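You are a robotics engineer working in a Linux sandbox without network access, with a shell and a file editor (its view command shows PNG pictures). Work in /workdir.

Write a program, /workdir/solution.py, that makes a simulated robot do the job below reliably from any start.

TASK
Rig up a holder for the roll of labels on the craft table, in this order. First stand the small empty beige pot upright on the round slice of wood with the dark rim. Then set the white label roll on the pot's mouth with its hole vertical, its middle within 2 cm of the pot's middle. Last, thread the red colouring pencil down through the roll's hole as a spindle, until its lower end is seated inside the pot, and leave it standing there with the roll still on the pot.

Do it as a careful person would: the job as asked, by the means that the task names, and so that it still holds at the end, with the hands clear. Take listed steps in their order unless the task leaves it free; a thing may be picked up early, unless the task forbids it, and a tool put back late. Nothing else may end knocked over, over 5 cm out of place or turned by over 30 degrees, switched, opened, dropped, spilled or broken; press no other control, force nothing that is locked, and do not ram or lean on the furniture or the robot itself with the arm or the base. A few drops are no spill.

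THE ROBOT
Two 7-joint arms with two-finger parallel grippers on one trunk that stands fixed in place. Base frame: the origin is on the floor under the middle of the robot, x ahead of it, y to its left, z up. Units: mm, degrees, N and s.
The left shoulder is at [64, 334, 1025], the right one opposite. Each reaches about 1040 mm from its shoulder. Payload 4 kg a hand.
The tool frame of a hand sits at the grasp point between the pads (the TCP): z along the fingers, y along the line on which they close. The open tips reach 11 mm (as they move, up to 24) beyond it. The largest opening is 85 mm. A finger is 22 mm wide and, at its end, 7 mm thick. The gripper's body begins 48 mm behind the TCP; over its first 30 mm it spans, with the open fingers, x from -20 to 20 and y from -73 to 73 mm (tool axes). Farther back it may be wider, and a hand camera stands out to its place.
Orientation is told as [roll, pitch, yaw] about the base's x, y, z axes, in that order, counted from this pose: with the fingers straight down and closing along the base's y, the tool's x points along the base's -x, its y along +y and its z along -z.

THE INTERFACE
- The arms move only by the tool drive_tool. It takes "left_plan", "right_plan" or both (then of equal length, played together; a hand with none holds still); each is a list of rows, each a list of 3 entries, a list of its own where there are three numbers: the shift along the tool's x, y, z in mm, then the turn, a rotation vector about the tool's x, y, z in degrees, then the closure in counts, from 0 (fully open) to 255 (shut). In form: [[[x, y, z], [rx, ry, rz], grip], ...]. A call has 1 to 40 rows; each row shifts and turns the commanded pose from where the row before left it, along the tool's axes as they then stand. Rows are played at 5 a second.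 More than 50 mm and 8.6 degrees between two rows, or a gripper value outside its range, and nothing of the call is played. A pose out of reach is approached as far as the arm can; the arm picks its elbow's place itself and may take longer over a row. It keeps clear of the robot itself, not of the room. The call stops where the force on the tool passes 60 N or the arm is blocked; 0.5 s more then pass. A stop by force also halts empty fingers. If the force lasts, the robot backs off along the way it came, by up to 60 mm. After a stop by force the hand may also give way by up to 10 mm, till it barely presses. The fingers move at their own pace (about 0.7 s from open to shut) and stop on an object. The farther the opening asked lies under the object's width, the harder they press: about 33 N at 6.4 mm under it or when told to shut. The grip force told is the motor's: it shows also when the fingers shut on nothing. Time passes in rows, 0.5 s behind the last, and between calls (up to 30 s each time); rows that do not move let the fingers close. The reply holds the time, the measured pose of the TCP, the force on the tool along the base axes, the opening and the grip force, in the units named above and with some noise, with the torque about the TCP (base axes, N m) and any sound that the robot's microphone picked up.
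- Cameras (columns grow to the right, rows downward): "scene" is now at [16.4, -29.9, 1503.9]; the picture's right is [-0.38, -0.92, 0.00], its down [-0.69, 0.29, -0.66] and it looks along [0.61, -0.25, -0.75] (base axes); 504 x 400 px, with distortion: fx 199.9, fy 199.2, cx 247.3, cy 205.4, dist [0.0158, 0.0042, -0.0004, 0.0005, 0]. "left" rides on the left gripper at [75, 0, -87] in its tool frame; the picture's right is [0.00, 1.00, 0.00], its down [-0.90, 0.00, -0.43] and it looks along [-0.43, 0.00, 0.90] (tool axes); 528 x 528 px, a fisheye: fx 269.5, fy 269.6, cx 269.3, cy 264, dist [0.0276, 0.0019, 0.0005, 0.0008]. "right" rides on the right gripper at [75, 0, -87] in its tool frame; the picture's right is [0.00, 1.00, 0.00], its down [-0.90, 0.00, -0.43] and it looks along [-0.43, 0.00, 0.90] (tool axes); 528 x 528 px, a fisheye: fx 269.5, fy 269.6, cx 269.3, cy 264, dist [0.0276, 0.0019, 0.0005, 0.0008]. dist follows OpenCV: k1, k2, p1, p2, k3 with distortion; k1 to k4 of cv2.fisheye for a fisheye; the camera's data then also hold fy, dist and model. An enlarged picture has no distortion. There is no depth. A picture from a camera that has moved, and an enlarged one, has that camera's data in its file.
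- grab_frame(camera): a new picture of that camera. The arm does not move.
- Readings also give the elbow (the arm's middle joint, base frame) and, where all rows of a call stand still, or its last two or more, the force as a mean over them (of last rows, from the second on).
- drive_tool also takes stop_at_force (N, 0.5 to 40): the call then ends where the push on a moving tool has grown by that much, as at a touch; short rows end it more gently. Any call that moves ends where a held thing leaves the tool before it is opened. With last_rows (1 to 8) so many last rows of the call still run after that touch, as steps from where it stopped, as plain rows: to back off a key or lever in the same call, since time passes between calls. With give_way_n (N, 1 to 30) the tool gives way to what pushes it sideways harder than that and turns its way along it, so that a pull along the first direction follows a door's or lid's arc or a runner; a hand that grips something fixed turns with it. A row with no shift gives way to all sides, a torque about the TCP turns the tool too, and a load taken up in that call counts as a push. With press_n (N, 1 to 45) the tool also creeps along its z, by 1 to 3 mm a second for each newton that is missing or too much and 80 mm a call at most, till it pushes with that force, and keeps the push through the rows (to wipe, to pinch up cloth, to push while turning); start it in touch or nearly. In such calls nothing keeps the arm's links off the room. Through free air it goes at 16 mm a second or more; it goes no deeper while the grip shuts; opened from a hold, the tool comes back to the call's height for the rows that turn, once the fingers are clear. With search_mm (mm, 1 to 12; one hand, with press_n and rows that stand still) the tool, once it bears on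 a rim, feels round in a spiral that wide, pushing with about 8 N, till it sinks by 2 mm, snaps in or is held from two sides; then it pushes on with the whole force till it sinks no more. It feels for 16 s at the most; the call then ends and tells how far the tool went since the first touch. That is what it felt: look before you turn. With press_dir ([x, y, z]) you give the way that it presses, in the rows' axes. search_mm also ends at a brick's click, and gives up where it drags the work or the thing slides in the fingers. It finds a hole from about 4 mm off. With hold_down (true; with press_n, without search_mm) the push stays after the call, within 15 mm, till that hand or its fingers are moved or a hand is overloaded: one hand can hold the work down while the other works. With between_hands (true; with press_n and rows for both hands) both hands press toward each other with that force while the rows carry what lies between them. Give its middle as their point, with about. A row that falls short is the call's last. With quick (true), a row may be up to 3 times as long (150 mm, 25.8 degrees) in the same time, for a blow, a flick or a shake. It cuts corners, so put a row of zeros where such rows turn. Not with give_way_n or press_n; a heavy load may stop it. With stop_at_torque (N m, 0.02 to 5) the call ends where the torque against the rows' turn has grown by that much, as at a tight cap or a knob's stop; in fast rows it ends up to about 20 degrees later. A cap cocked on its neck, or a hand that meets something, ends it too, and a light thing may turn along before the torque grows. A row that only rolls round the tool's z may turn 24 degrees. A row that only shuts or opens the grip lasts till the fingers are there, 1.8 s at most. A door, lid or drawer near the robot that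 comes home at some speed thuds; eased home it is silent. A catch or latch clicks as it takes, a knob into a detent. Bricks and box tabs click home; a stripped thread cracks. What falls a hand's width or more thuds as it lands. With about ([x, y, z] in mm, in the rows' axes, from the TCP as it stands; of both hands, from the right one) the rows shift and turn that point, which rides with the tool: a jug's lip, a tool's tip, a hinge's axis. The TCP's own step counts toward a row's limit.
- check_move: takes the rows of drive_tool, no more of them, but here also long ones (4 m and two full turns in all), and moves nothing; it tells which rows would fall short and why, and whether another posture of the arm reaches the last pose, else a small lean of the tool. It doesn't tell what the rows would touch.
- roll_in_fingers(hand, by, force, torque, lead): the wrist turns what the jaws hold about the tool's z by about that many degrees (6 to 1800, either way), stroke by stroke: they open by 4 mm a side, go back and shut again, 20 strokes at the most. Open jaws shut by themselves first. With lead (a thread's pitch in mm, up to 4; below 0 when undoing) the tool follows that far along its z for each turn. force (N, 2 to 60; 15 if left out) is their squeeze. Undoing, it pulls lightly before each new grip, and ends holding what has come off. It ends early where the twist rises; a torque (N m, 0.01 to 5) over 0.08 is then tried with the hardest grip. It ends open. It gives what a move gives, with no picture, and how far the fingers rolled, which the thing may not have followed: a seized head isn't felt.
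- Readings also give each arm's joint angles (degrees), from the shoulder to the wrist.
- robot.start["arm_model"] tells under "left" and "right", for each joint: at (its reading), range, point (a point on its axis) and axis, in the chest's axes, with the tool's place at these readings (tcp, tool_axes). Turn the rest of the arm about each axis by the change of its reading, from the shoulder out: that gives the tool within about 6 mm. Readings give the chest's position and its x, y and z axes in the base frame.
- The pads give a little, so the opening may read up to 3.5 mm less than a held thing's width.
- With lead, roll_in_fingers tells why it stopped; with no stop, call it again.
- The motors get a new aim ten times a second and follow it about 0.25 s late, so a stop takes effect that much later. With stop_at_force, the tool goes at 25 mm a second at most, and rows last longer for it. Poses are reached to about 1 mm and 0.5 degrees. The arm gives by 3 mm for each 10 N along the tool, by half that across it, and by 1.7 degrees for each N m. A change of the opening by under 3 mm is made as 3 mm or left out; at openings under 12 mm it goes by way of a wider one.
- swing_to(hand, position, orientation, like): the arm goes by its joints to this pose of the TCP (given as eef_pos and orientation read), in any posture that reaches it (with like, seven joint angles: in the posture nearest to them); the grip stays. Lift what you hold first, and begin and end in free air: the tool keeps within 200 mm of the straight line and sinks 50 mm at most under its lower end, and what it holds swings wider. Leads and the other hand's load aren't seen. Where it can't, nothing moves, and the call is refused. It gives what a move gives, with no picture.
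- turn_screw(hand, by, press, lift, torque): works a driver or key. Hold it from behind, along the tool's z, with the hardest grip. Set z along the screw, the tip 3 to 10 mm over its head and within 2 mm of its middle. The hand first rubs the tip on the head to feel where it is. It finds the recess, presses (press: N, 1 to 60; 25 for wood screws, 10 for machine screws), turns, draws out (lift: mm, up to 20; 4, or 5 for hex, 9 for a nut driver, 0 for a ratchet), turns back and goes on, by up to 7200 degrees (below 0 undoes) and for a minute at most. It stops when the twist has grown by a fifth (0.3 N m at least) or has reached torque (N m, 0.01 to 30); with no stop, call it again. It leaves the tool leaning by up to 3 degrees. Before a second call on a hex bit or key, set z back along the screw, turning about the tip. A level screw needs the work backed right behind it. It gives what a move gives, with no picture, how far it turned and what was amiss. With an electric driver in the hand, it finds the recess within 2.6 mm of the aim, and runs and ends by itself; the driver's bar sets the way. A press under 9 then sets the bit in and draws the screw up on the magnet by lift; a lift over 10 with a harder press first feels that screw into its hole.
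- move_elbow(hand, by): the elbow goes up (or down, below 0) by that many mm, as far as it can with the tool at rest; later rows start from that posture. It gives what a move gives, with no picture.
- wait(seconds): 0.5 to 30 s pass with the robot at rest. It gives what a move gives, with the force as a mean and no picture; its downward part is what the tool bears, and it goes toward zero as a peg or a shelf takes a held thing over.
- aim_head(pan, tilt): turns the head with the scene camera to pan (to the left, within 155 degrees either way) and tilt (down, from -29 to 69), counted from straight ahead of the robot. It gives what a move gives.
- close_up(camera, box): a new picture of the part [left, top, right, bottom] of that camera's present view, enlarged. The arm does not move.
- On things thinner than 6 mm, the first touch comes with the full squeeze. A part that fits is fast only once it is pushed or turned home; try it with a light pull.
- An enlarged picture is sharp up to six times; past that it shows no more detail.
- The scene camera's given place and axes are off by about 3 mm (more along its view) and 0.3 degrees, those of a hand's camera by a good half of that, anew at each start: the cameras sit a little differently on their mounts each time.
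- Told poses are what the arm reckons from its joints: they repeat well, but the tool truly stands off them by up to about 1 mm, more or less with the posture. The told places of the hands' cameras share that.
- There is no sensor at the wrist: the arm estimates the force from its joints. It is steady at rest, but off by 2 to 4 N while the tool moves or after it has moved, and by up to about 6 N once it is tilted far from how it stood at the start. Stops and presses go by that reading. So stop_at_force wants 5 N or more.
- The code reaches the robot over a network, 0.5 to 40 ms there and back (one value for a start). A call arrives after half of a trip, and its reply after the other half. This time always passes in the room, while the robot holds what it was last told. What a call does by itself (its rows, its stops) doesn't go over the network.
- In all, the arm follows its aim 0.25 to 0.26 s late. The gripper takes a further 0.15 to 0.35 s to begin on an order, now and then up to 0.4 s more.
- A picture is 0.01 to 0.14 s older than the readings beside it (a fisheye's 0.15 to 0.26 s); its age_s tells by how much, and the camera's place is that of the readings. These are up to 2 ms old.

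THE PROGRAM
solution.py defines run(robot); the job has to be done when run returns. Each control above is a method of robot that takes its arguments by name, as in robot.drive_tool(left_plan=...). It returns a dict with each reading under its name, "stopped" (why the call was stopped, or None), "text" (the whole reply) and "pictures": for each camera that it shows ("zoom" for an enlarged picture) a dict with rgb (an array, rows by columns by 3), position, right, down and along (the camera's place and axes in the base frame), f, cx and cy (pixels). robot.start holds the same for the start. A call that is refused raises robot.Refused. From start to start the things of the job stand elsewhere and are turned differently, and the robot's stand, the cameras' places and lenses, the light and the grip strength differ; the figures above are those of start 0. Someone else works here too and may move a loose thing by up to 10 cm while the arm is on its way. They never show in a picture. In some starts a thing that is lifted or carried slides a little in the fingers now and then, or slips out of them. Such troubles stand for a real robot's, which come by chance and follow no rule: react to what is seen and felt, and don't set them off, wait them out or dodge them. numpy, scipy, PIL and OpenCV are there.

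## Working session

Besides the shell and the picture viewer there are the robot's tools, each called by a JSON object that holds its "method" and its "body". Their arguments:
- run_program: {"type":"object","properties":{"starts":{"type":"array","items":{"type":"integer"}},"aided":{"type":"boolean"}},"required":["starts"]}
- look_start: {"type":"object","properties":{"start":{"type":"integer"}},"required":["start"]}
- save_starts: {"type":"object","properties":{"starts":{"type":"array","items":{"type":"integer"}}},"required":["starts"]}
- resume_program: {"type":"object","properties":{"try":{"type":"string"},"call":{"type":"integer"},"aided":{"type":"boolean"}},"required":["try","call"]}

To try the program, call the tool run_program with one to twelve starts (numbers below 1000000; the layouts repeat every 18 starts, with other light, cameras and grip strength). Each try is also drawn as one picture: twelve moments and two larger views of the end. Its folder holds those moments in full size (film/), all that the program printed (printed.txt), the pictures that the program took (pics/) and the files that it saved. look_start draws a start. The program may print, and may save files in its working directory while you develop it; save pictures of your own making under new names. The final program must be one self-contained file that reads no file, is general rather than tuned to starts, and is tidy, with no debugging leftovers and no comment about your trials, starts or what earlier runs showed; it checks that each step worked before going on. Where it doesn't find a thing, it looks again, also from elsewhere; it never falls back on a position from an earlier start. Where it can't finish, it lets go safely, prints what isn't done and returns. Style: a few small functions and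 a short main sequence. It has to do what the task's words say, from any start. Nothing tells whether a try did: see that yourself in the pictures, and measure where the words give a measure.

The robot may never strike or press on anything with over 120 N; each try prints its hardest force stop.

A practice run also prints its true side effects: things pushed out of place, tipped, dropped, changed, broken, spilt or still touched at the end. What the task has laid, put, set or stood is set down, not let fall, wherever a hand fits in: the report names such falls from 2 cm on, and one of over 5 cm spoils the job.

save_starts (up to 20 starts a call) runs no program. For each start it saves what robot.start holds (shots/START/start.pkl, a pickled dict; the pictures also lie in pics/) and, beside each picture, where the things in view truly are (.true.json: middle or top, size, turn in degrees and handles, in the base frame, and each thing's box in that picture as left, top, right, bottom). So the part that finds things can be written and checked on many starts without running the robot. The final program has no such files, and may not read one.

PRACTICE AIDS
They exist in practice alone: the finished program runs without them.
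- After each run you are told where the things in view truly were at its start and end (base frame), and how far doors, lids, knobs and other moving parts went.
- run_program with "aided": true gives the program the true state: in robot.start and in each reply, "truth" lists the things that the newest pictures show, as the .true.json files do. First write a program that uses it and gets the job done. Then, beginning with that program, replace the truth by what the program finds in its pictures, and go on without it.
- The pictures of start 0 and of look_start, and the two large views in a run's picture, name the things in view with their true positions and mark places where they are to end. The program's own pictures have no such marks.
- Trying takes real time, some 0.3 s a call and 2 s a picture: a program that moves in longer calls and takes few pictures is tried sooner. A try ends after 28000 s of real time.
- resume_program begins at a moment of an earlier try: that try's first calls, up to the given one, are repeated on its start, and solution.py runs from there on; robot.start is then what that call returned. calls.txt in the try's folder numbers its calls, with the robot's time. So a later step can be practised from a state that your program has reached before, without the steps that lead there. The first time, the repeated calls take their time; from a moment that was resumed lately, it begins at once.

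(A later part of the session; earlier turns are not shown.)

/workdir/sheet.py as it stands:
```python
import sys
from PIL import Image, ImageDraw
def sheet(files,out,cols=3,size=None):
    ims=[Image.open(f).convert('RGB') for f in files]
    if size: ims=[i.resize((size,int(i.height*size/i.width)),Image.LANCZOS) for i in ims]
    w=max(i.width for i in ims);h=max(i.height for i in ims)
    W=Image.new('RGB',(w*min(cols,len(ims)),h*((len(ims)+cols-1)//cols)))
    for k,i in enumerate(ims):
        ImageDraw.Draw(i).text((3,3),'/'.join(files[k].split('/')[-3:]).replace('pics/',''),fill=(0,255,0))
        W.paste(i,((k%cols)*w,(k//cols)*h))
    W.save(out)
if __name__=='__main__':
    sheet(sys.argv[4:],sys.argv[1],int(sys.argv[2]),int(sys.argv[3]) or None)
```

View /workdir/pics/a.png

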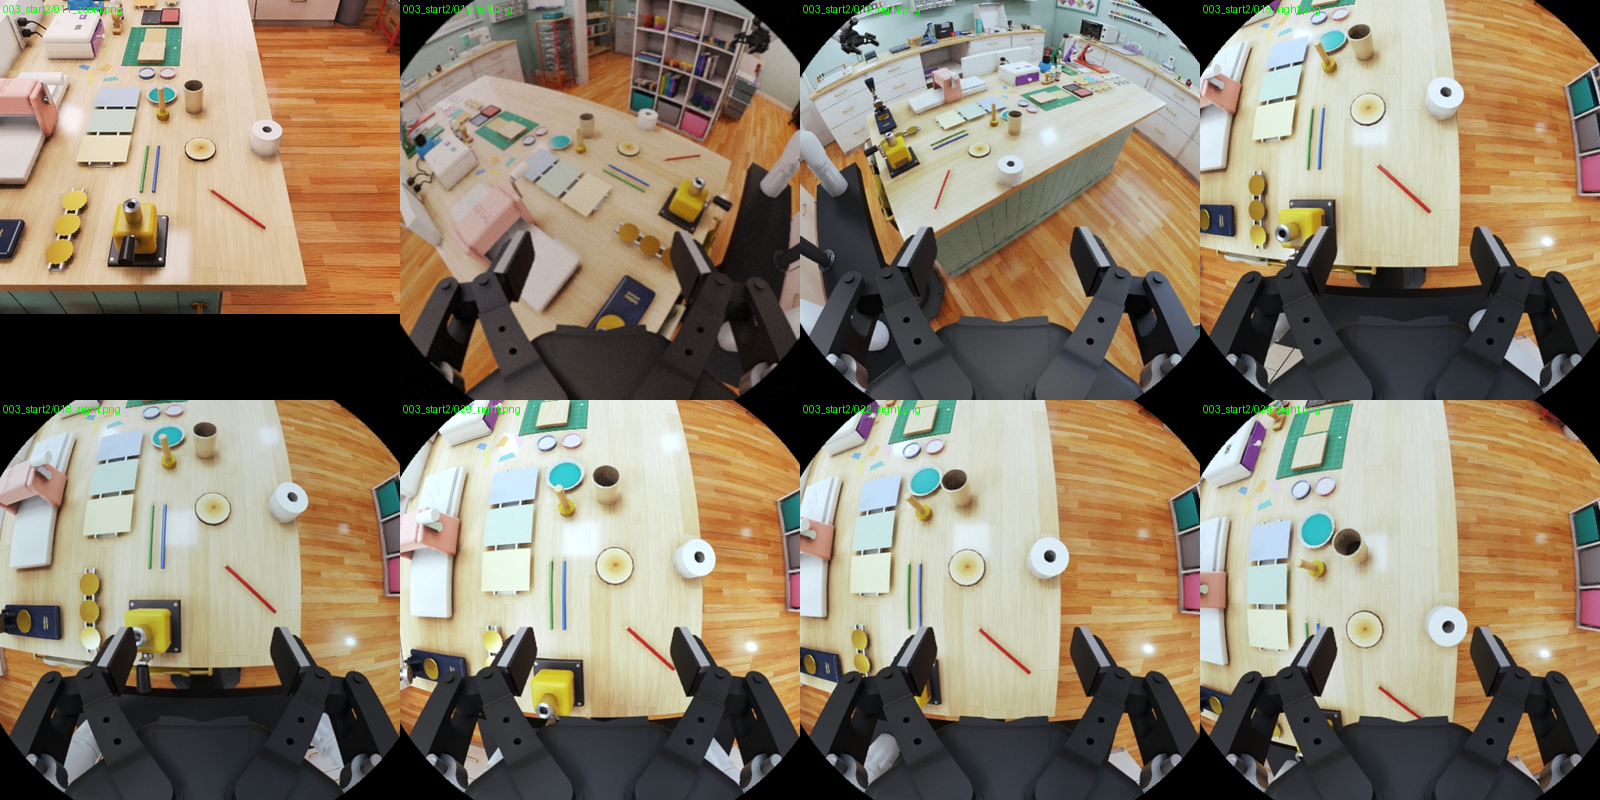

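```bash
cd /workdir; cat > t_sweep.py <<'E'
import numpy as np, cv2, pickle, sys, time, glob
def project(pic, points):
    v = (np.asarray(points) - pic["position"]) @ np.array([pic["right"], pic["down"], pic["along"]]).T
    r = np.hypot(v[..., 0], v[..., 1]) + 1e-9
    k = pic.get("dist", (0, 0))
    t = np.arctan2(r, v[..., 2]) if pic.get("model") == "fisheye" else r / np.maximum(v[..., 2], 1e-3)
    scale = t * (1 + k[0] * t**2 + k[1] * t**4) / r
    return np.stack([pic["cx"] + pic["f"] * scale * v[..., 0], pic["cy"] + pic.get("fy", pic["f"]) * scale * v[..., 1]], -1)
def sample(pic,points):
    uv=project(pic,points).astype(np.float32)
    col=cv2.remap(pic['rgb'].astype(np.float32),uv[...,0],uv[...,1],cv2.INTER_LINEAR)
    h,w=pic['rgb'].shape[:2]
    ok=(uv>=1).all(-1)&(uv<[w-2,h-2]).all(-1)
    if pic.get('model')=='fisheye':
        a,b=(uv[...,0]-pic['cx'])/pic['f'],(uv[...,1]-pic['cy'])/pic['f']
        ok&=(np.hypot(a,b)<1.05)&((b<0.09)|((abs(a)<0.29)&(b<0.55)))
    return col,ok
X,Y=np.meshgrid(np.arange(240,1100,2.5),np.arange(-420,420,2.5),indexing='ij')
outs=[]
for f in sorted(glob.glob('runs/003_start*/pics.pkl')):
    P=pickle.load(open(f,'rb')); views=[P[f's{i}'] for i in range(6)]
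    t0=time.time()
    zs=np.arange(820,1080,5.)
    S=[];En=[]
    for z in zs:
        pts=np.dstack([X,Y,np.full_like(X,z)])
        tot=0;en=0;n=0
        for p in views:
            c,ok=sample(p,pts)
            c=np.log(c+30)
            d=(cv2.GaussianBlur(c,(0,0),0.7)-cv2.GaussianBlur(c,(0,0),2.0))*ok[...,None]
            tot=tot+d;en=en+(d*d).sum(-1);n=n+ok
        cross=cv2.GaussianBlur((tot*tot).sum(-1)-en,(0,0),2.0)
        e=cv2.GaussianBlur(en*(n-1),(0,0),2.0)
        S.append(cross/(e+n*(n-1)*0.03**2+1e-6)*(n>=3))
    S=np.array(S); print(time.time()-t0)
    best=S.max(0); H=zs[S.argmax(0)]
    print('count per z',dict(zip(zs[5:13],[(int((s>0.6).sum())) for s in S[5:13]])))
    vis=cv2.applyColorMap(np.clip((H-840)*255/200,0,255).astype(np.uint8),cv2.COLORMAP_TURBO)
    c,_=sample(views[2],np.dstack([X,Y,np.full_like(X,860)]))
    row=[c[...,::-1].astype(np.uint8)]+[vis*(best>th)[...,None] for th in (0.4,0.55,0.7)]
    outs.append(np.hstack([r[::-1,::-1] for r in row]))
cv2.imwrite('pics/a.png',np.vstack(outs))
E
python3 t_sweep.py
```

```text
5.466723918914795
count per z {np.float64(845.0): 285, np.float64(850.0): 1947, np.float64(855.0): 3756, np.float64(860.0): 6104, np.float64(865.0): 8423, np.float64(870.0): 7713, np.float64(875.0): 5828, np.float64(880.0): 3325}
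5.104434490203857
count per z {np.float64(845.0): 325, np.float64(850.0): 894, np.float64(855.0): 3427, np.float64(860.0): 7272, np.float64(865.0): 11355, np.float64(870.0): 11758, np.float64(875.0): 9981, np.float64(880.0): 7070}
4.980906009674072
count per z {np.float64(845.0): 1697, np.float64(850.0): 2018, np.float64(855.0): 6800, np.float64(860.0): 9571, np.float64(865.0): 11464, np.float64(870.0): 10855, np.float64(875.0): 8507, np.float64(880.0): 4962}
```

View /workdir/pics/a.png

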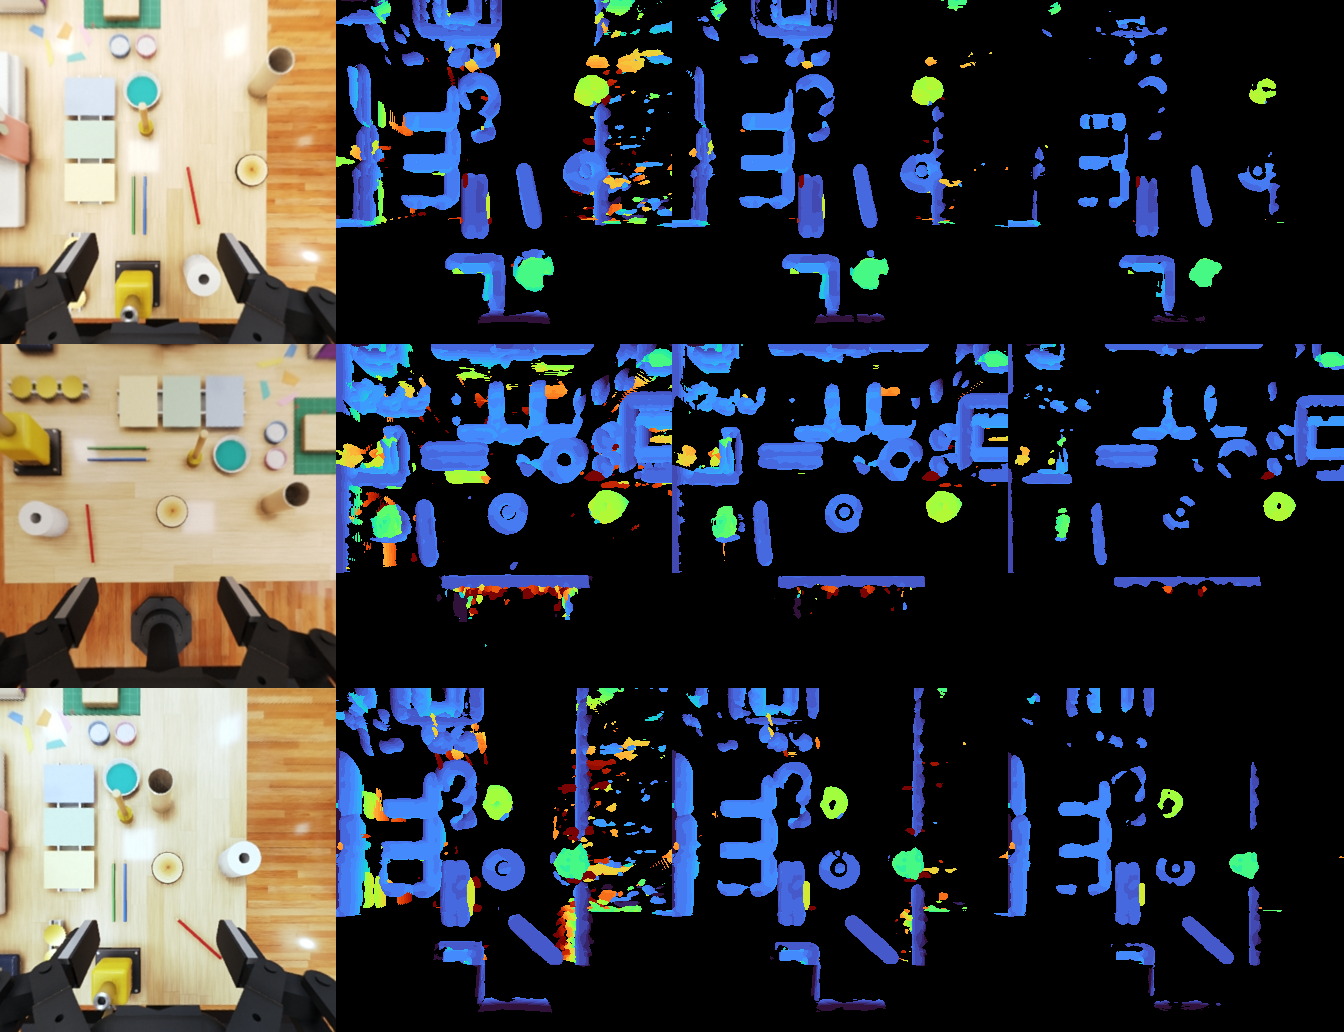

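```bash
cd /workdir; sed -n '1,/^X,Y/p' t_sweep.py | sed '$d' > vis0.py; cat > t_hull.py <<'E'
from vis0 import *
X,Y=np.meshgrid(np.arange(240,1100,4.),np.arange(-420,420,4.),indexing='ij')
outs=[]
def bare(p):
    c,ok=sample(p,np.dstack([X,Y,np.full_like(X,860)]))
    c=np.log(c+20)
    core=ok&(abs(X-650)<250)&(abs(Y)<200)
    ref=np.median(c[core],axis=0)
    return ref
for f in sorted(glob.glob('runs/003_start*/pics.pkl')):
    P=pickle.load(open(f,'rb')); views=[P[f's{i}'] for i in range(6)]+[P['scene_zoom'],P['left_park'],P['right_park']]
    t0=time.time()
    masks=[]
    for p in views:
        d=np.log(cv2.GaussianBlur(p['rgb'].astype(np.float32),(0,0),0.7)+20)-bare(p)
        r,g,b=d[...,0],d[...,1],d[...,2]
        m=(abs(r-g-0.3*(g-b))<0.06)&(g-b<0.16)&(g-b>-0.2)&(g>-0.25)
        masks.append(dict(p,rgb=m.astype(np.float32)))
    zs=np.arange(860,1060,10.)
    V=[]
    for z in zs:
        pts=np.dstack([X,Y,np.full_like(X,z)])
        free=0;n=0
        for p in masks:
            c,ok=sample(p,pts); free=free+(c>0.8)*ok; n=n+ok
        V.append(free)
    V=np.array(V); print(time.time()-t0)
    c,_=sample(views[2],np.dstack([X,Y,np.full_like(X,860)]))
    row=[c[...,::-1].astype(np.uint8),cv2.applyColorMap((V[0]*28).astype(np.uint8),cv2.COLORMAP_BONE)]
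    for k in (1,2,3):
        H=np.cumprod(V<k,axis=0).sum(0)*10
        row.append(cv2.applyColorMap(np.clip(H*255/200,0,255).astype(np.uint8),cv2.COLORMAP_TURBO))
    outs.append(np.hstack([r[::-1,::-1] for r in row]))
cv2.imwrite('pics/a.png',cv2.resize(np.vstack(outs),None,fx=1.4,fy=1.4))
E
python3 t_hull.py
```

```text
0.838982105255127
0.8080549240112305
0.8566713333129883
```

View /workdir/pics/a.png

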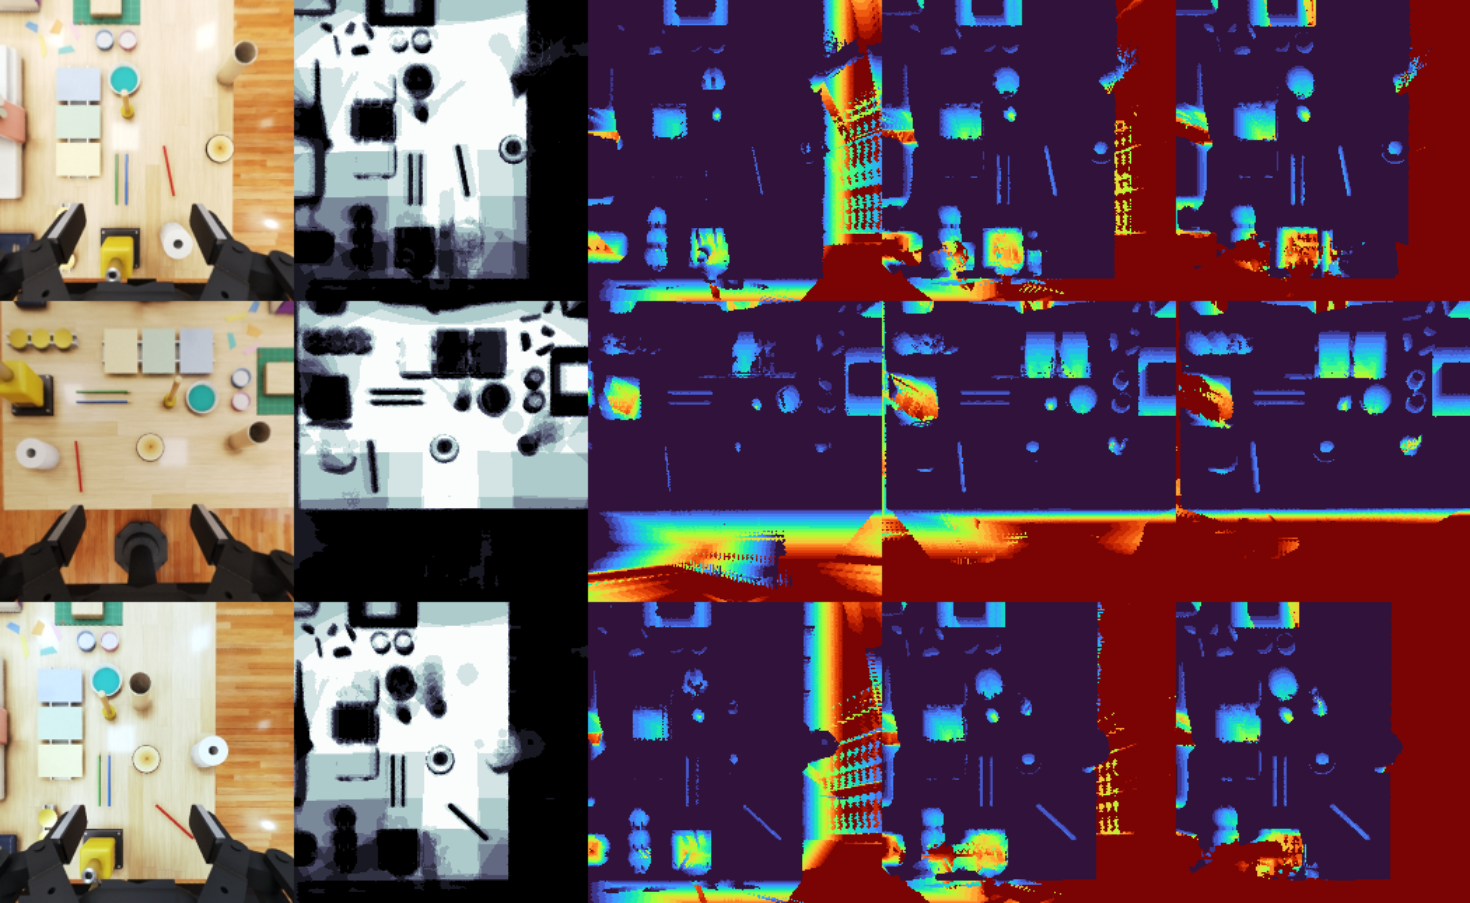

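```bash
cd /workdir; cat > part_motion.py <<'E'
"""Rig a holder for the label roll: pot on the wood round, roll on the pot, pencil through both.

A pose is (x, y, z, heading, tilt): the fingers close along a level line and lean by tilt
from straight down toward heading, which is also the side of the hand's camera.
"""
from collections import namedtuple

import cv2
import numpy as np
from scipy import ndimage
from scipy.spatial import cKDTree
from scipy.spatial.transform import Rotation

TABLE = 860.0
UPPER_ARM, FOREARM, WRIST_TO_TCP = 420.8, 314.4, 309.5
FULL_OPENING = 85.0


class Setback(Exception):
    """A step did not go as meant; the scene has to be looked at anew."""


def axes(pose):
    return Rotation.from_euler("ZY", [pose[3], -pose[4]], degrees=True).as_matrix() @ np.diag([1.0, -1, -1])


def nearest_turn(angle, near):
    return near + (angle - near + 180) % 360 - 180


def shifted(pose, by):
    return np.array([*(pose[:3] + by), *pose[3:]])


class Hand:
    def __init__(self, robot, name):
        self.robot, self.name, self.side = robot, name, 1 if name == "left" else -1
        self.shoulder = np.add(robot.start["chest position"], robot.start["arm_model"][name]["point"][1])
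        self.closure = 0
        self.read(robot.start)

    def bearing(self, point):
        return np.degrees(np.arctan2(point[1] - self.shoulder[1], point[0] - self.shoulder[0]))

    def read(self, reply):
        """Take in the readings; the heading is unwound to match the twist of the wrist."""
        self.reply = reply
        place, joints = reply[self.name + "_eef_pos"], reply[self.name + "_joint angles"]
        turn = Rotation.from_euler("xyz", reply[self.name + "_orientation"], degrees=True)
        self.axes = a = turn.as_matrix() @ np.diag([-1.0, 1, -1])
        twist = self.bearing(place) - self.side * (joints[4] + joints[6])
        heading = nearest_turn(np.degrees(np.arctan2(a[0, 1], -a[1, 1])), twist)
        self.pose = np.array([*place, heading, np.degrees(np.arctan2(a[2, 0], -a[2, 2]))])
        self.width = reply[self.name + "_grip_width"]
        return reply["stopped"]

    def posture(self, pose):
        """Joint angles for a pose, with the elbow up and somewhat outward."""
        tool = axes(pose)
        span = pose[:3] - WRIST_TO_TCP * tool[:, 2] - self.shoulder
        bend = np.arccos(np.clip((span @ span - UPPER_ARM**2 - FOREARM**2) / (2 * UPPER_ARM * FOREARM), -1, 1))
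        rise = np.arctan2(FOREARM * np.sin(bend), UPPER_ARM + FOREARM * np.cos(bend))
        line = [np.arctan2(span[1], span[0]), np.arccos(span[2] / np.linalg.norm(span)), -0.5 * self.side]
        upper = Rotation.from_euler("ZYZ", line) * Rotation.from_euler("Y", -rise)
        wrist = (upper * Rotation.from_euler("Y", bend)).inv() * Rotation.from_matrix(tool * [-1, -1, 1])
        s = self.side
        return np.degrees([*upper.as_euler("ZYZ"), bend, *wrist.as_euler("ZYZ")]) * [-s, 1, s, 1, s, 1, s]

    def plan(self, poses):
        at, frame, rows = self.pose[:3], self.axes, []
        for pose in poses:
            turn = Rotation.from_matrix(frame.T @ axes(pose)).as_rotvec(degrees=True)
            rows.append([(frame.T @ (pose[:3] - at)).tolist(), turn.tolist(), self.closure])
            at, frame = pose[:3], axes(pose)
        return {self.name + "_plan": rows}

    def move(self, goal, step=40.0, **options):
        """Go straight to the goal, easing in and out; return why the move was stopped, or None."""
        way = goal - self.pose
        count = int(np.ceil(1.5 * max(np.linalg.norm(way[:3]) / step, np.hypot(*way[3:]) / 7, 0.5)))
        share = np.arange(1, count + 1) / count
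        poses = self.pose + np.outer(share**2 * (3 - 2 * share), way)
        for first in range(0, count, 40):
            stopped = self.read(self.robot.drive_tool(**self.plan(poses[first:first + 40]), **options))
            if stopped:
                return stopped
        return None

    def swing(self, pose):
        turn = Rotation.from_matrix(axes(pose) * [-1, 1, -1]).as_euler("xyz", degrees=True)
        return self.read(self.robot.swing_to(hand=self.name, position=pose[:3].tolist(), orientation=turn.tolist(),
                                             like=self.posture(pose).tolist()))

    def grip(self, opening):
        self.closure = int(np.clip(round(255 * (1 - opening / FULL_OPENING)), 0, 255))
        self.read(self.robot.drive_tool(**{self.name + "_plan": [[[0, 0, 0], [0, 0, 0], self.closure]]}))
E
cat part_motion.py > solution.py; sed -n '/^def project/,/^def sample/p' vis0.py | sed '$d' >> solution.py; cat >> solution.py <<'E'
import pickle
def run(robot):
    L,R=Hand(robot,'left'),Hand(robot,'right')
    pics={}; log=open('log.txt','w')
    def show(h,tag,want):
        r=h.reply;n=h.name
        print(tag,n,'t',r['time'],np.round(h.pose,1).tolist(),'q',r[n+'_joint angles'],'want',np.round(h.posture(want)).tolist(),'el',r[n+'_elbow'],r['stopped'],file=log,flush=True)
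    def grab(tag,cam,box=None):
        r=robot.grab_frame(camera=cam) if box is None else robot.close_up(camera=cam,box=box)
        pics[tag]=r['pictures']['zoom' if box else cam]
        return r
    def zoom(tag,cam,c,rad):
        p=pics[cam]
        uv=project(p,[np.array(c)+[a*rad,b*rad,0] for a,b in zip(np.cos(np.arange(12)*np.pi/6),np.sin(np.arange(12)*np.pi/6))])
        h,w=p['rgb'].shape[:2]
        box=np.clip([*uv.min(0),*uv.max(0)],0,[w,h,w,h]).astype(int).tolist()
        grab(tag,cam,box); print(tag,box,{k:pics[tag][k] for k in ('f','cx','cy')},pics[tag]['rgb'].shape,file=log)
    park=lambda h:np.array([450,h.side*470,1220,-h.side*60,58.])
    for h in (L,R):
        h.move(np.array([*h.pose[:2],max(h.pose[2],1190),*h.pose[3:]]))
        h.swing(park(h)); show(h,'park',park(h))
    robot.aim_head(pan=0,tilt=46)
    for h in (L,R):
        for i,x in enumerate((400,640)):
            p=np.array([x,h.side*130,1170,-h.side*15,20.])
            h.swing(p); show(h,'survey',p)
            grab(f'{h.name}{i}',h.name)
        h.swing(park(h)); show(h,'park',park(h))
    r=grab('scene','scene'); pics['truth']=r.get('truth')
    grab('left','left'); grab('right','right')
    for c in ('scene','left','right'):
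        zoom(c+'_wide',c,[660,0,880],420)
    pickle.dump(pics,open('pics.pkl','wb'))
E
```

```text
(no output)
```

{"method": "run_program", "body": {"starts": [3,7], "aided": true}}

```text
start 3: the program ran to its end; ended at 50 s after 21 calls; force stops 0; side effects: none; picture: runs/004_start3/film.png
truly, at the start (base frame, mm): stir stick pot middle [875.0, 16.0, 900.0], turned 120.0 degrees; wood round middle [667.0, -43.0, 864.0], turned 4.0 degrees; label roll middle [430.0, 14.0, 890.0], turned -82.0 degrees; colouring pencil middle [665.0, 52.0, 863.0], turned 7.0 degrees; pencil sharpener crank middle [323.0, 170.0, 954.0], turned to 0.0 degrees (shut 0.0, open 360.0); pencil sharpener middle [390.0, 170.0, 922.0], turned 0.0 degrees; gold foil seal middle [360.0, 320.0, 874.0], turned 180.0 degrees; gold foil seal middle [420.0, 320.0, 874.0], turned 180.0 degrees; foil seal rack middle [420.0, 320.0, 867.0], turned 180.0 degrees; gold foil seal middle [480.0, 320.0, 874.0], turned 180.0 degrees; colouring pencil middle [589.0, 181.0, 863.0], turned 180.0 degrees; colouring pencil middle [589.0, 153.0, 863.0], turned 180.0 degrees
truly, at the end (base frame, mm): stir stick pot middle [875.0, 16.0, 900.0], turned 120.0 degrees; wood round middle [667.0, -43.0, 864.0], turned 4.0 degrees; label roll middle [430.0, 14.0, 890.0], turned -82.0 degrees; colouring pencil middle [665.0, 52.0, 863.0], turned 7.0 degrees; seal embosser lever middle [390.0, 565.0, 993.0], turned to -0.0 degrees (shut 0.0, open 55.0); seal embosser middle [390.0, 520.0, 888.0], turned 0.0 degrees; roller embosser crank middle [730.0, 406.0, 995.0], turned to 0.0 degrees (shut 0.0, open 360.0); gold foil seal middle [420.0, 320.0, 874.0], turned 180.0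 degrees; gold foil seal middle [480.0, 320.0, 874.0], turned 180.0 degrees; foil seal rack middle [420.0, 320.0, 867.0], turned 180.0 degrees; gold foil seal middle [360.0, 320.0, 874.0], turned 180.0 degrees; roller embosser roller middle [730.0, 520.0, 923.0], turned to -0.0 degrees (shut 0.0, open 360.0); pencil sharpener crank middle [323.0, 170.0, 954.0], turned to 0.0 degrees (shut 0.0, open 360.0); roller embosser middle [730.0, 520.0, 927.0], turned 90.0 degrees; greeting card middle [637.0, 285.0, 874.0], turned 180.0 degrees; pencil sharpener middle [390.0, 170.0, 922.0], turned 0.0 degrees
truly, parts that move: pencil sharpener crank turns from 0 (shut) to 360 (open) degrees: 0 at the start, 0 to 0 on the way, 0 at the end; seal embosser lever turns from 0 (shut) to 55 (open) degrees: -0 at the start, -0 to -0 on the way, -0 at the end; roller embosser crank turns from 0 (shut) to 360 (open) degrees: 0 at the start, 0 to 0 on the way, 0 at the end; roller embosser roller turns from 0 (shut) to 360 (open) degrees: -0 at the start, -0 to -0 on the way, -0 at the end

start 7: the program ran to its end; ended at 49 s after 21 calls; force stops 0; side effects: none; picture: runs/004_start7/film.png
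truly, at the start (base frame, mm): stir stick pot middle [518.0, -256.0, 900.0], turned 70.0 degrees; wood round middle [640.0, -125.0, 864.0], turned -27.0 degrees; label roll middle [522.0, 227.0, 890.0], turned -115.0 degrees; colouring pencil middle [607.0, 148.0, 863.0], turned -176.0 degrees
truly, at the end (base frame, mm): stir stick pot middle [518.0, -256.0, 900.0], turned 70.0 degrees; wood round middle [640.0, -125.0, 864.0], turned -27.0 degrees; label roll middle [522.0, 227.0, 890.0], turned -115.0 degrees; colouring pencil middle [607.0, 148.0, 863.0], turned -176.0 degrees; pencil sharpener crank middle [770.0, 428.0, 954.0], turned to 0.0 degrees (shut 0.0, open 360.0)
truly, parts that move: pencil sharpener crank turns from 0 (shut) to 360 (open) degrees: 0 at the start, 0 to 0 on the way, 0 at the end; roller embosser crank turns from 0 (shut) to 360 (open) degrees: 0 at the start, 0 to 0 on the way, 0 at the end
```

```bash
cd /workdir; cat runs/004_start3/log.txt; P=runs/004_start3/pics; python3 sheet.py pics/a.png 4 380 $(ls $P/*.png | tail -n +4 | sed -n '1,5p;8,10p')
```

```text
park left t 7.2 [450.0, 470.6, 1220.1, -60.3, 58.0] q [-88.4, 28.2, -55.8, 76.6, -34.8, 92.3, 95.4] want [-91.0, 26.0, -58.0, 79.0, -36.0, 92.0, 95.0] el [57.1, 524.0, 1398.0] None
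park right t 14.1 [449.8, -470.0, 1220.1, 59.9, 57.9] q [-88.3, 27.9, -55.5, 76.7, -34.9, 92.4, 95.2] want [-91.0, 26.0, -58.0, 79.0, -36.0, 92.0, 95.0] el [57.0, -522.0, 1399.1] None
survey left t 22.7 [399.8, 130.3, 1170.1, -15.2, 20.0] q [-47.9, 15.4, -103.3, 88.5, 27.7, 79.4, -40.0] want [-50.0, 17.0, -111.0, 90.0, 30.0, 82.0, -45.0] el [121.1, 418.0, 1432.0] None
survey left t 26.2 [640.4, 129.8, 1169.2, -15.1, 19.8] q [2.7, 33.1, -40.5, 48.1, 27.4, 85.6, -17.1] want [2.0, 32.0, -43.0, 50.0, 29.0, 86.0, -19.0] el [286.9, 326.0, 1378.9] None
park left t 32.5 [449.9, 470.1, 1220.4, -60.0, 57.7] q [-88.8, 28.4, -57.0, 76.5, -34.0, 92.0, 94.4] want [-91.0, 26.0, -58.0, 79.0, -36.0, 92.0, 95.0] el [56.1, 525.0, 1398.0] None
survey right t 40.0 [400.1, -130.4, 1169.7, 15.1, 20.0] q [-47.4, 15.5, -102.9, 88.5, 27.9, 79.5, -40.2] want [-50.0, 17.0, -111.0, 90.0, 30.0, 82.0, -45.0] el [122.1, -417.1, 1432.0] None
survey right t 43.5 [639.8, -130.0, 1169.6, 14.8, 19.8] q [2.7, 33.1, -40.3, 48.0, 27.1, 85.6, -17.3] want [2.0, 32.0, -43.0, 50.0, 29.0, 86.0, -19.0] el [286.1, -326.0, 1380.1] None
park right t 49.8 [450.0, -469.6, 1219.9, 59.9, 58.1] q [-88.7, 28.4, -56.6, 76.7, -34.4, 92.1, 94.6] want [-91.0, 26.0, -58.0, 79.0, -36.0, 92.0, 95.0] el [56.0, -525.9, 1397.0] None
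scene_wide [120, 134, 374, 326] {'f': 516.9, 'cx': 252.7, 'cy': 148.7} (396, 504, 3)
left_wide [131, 108, 442, 341] {'f': 359.6, 'cx': 226.7, 'cy': 339.1} (528, 528, 3)
right_wide [96, 109, 407, 343] {'f': 360.1, 'cx': 302.1, 'cy': 336.4} (528, 528, 3)
```

View /workdir/pics/a.png

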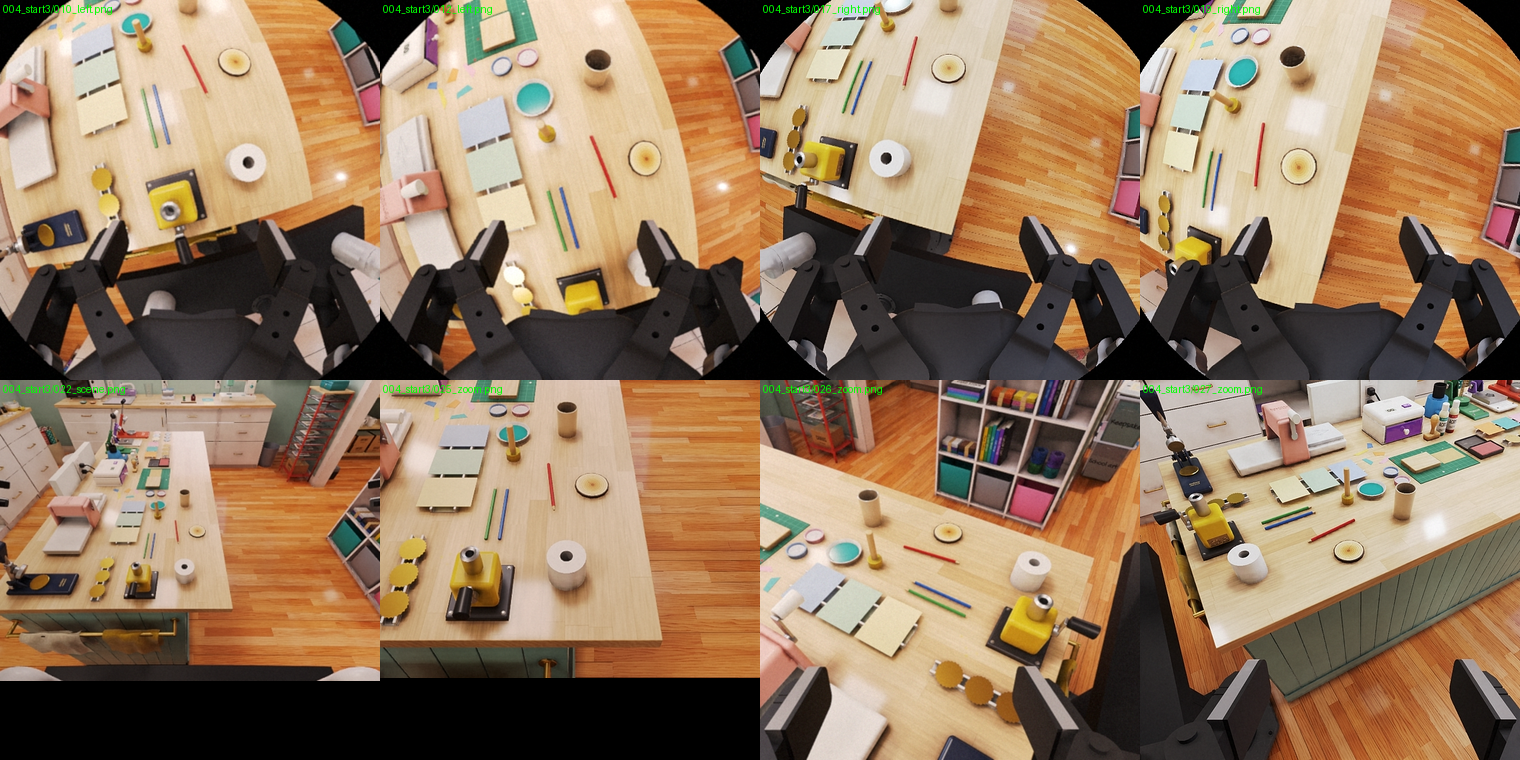

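```bash
cd /workdir; cat >> vis0.py <<'E'
import json
def load(f):
    p=json.load(open(f.replace('.png','.json')))
    p={k:(np.array(v) if isinstance(v,list) else v) for k,v in p.items()}
    p['rgb']=cv2.imread(f)[...,::-1].copy(); return p
E
cat > t_prof.py <<'E'
from vis0 import *
P='runs/002_start0/pics/'
Q=pickle.load(open('runs/004_start3/pics.pkl','rb'))
items=[(load(P+'008_zoom.png'),(874,-225,940)),(Q['right1'],(875,16,940)),(Q['left_wide'],(875,16,940)),(load(P+'024_zoom.png'),(425,-78,920)),(Q['left_wide'],(430,14,920)),(load(P+'031_zoom.png'),(669,-209,868)),(Q['right1'],(667,-43,868)),(Q['left_wide'],(667,-43,868)),(Q['scene_wide'],(667,-43,868)),(Q['scene_wide'],(875,16,940))]
o=np.arange(-50,50.01,1/3);X,Y=np.meshgrid(o,o,indexing='ij')
T=[]
for p,c in items:
    im,_=sample(p,np.dstack([X,Y,0*X])+c); im=im.astype(np.uint8)[::-1,::-1,::-1].copy()
    for k in range(0,301,30):
        im[148:153,k]=(0,255,0); im[k,148:153]=(0,255,0)
    T.append(im)
cv2.imwrite('pics/a.png',np.vstack([np.hstack(T[:5]),np.hstack(T[5:])]))
E
python3 t_prof.py
```

```text
(no output)
```

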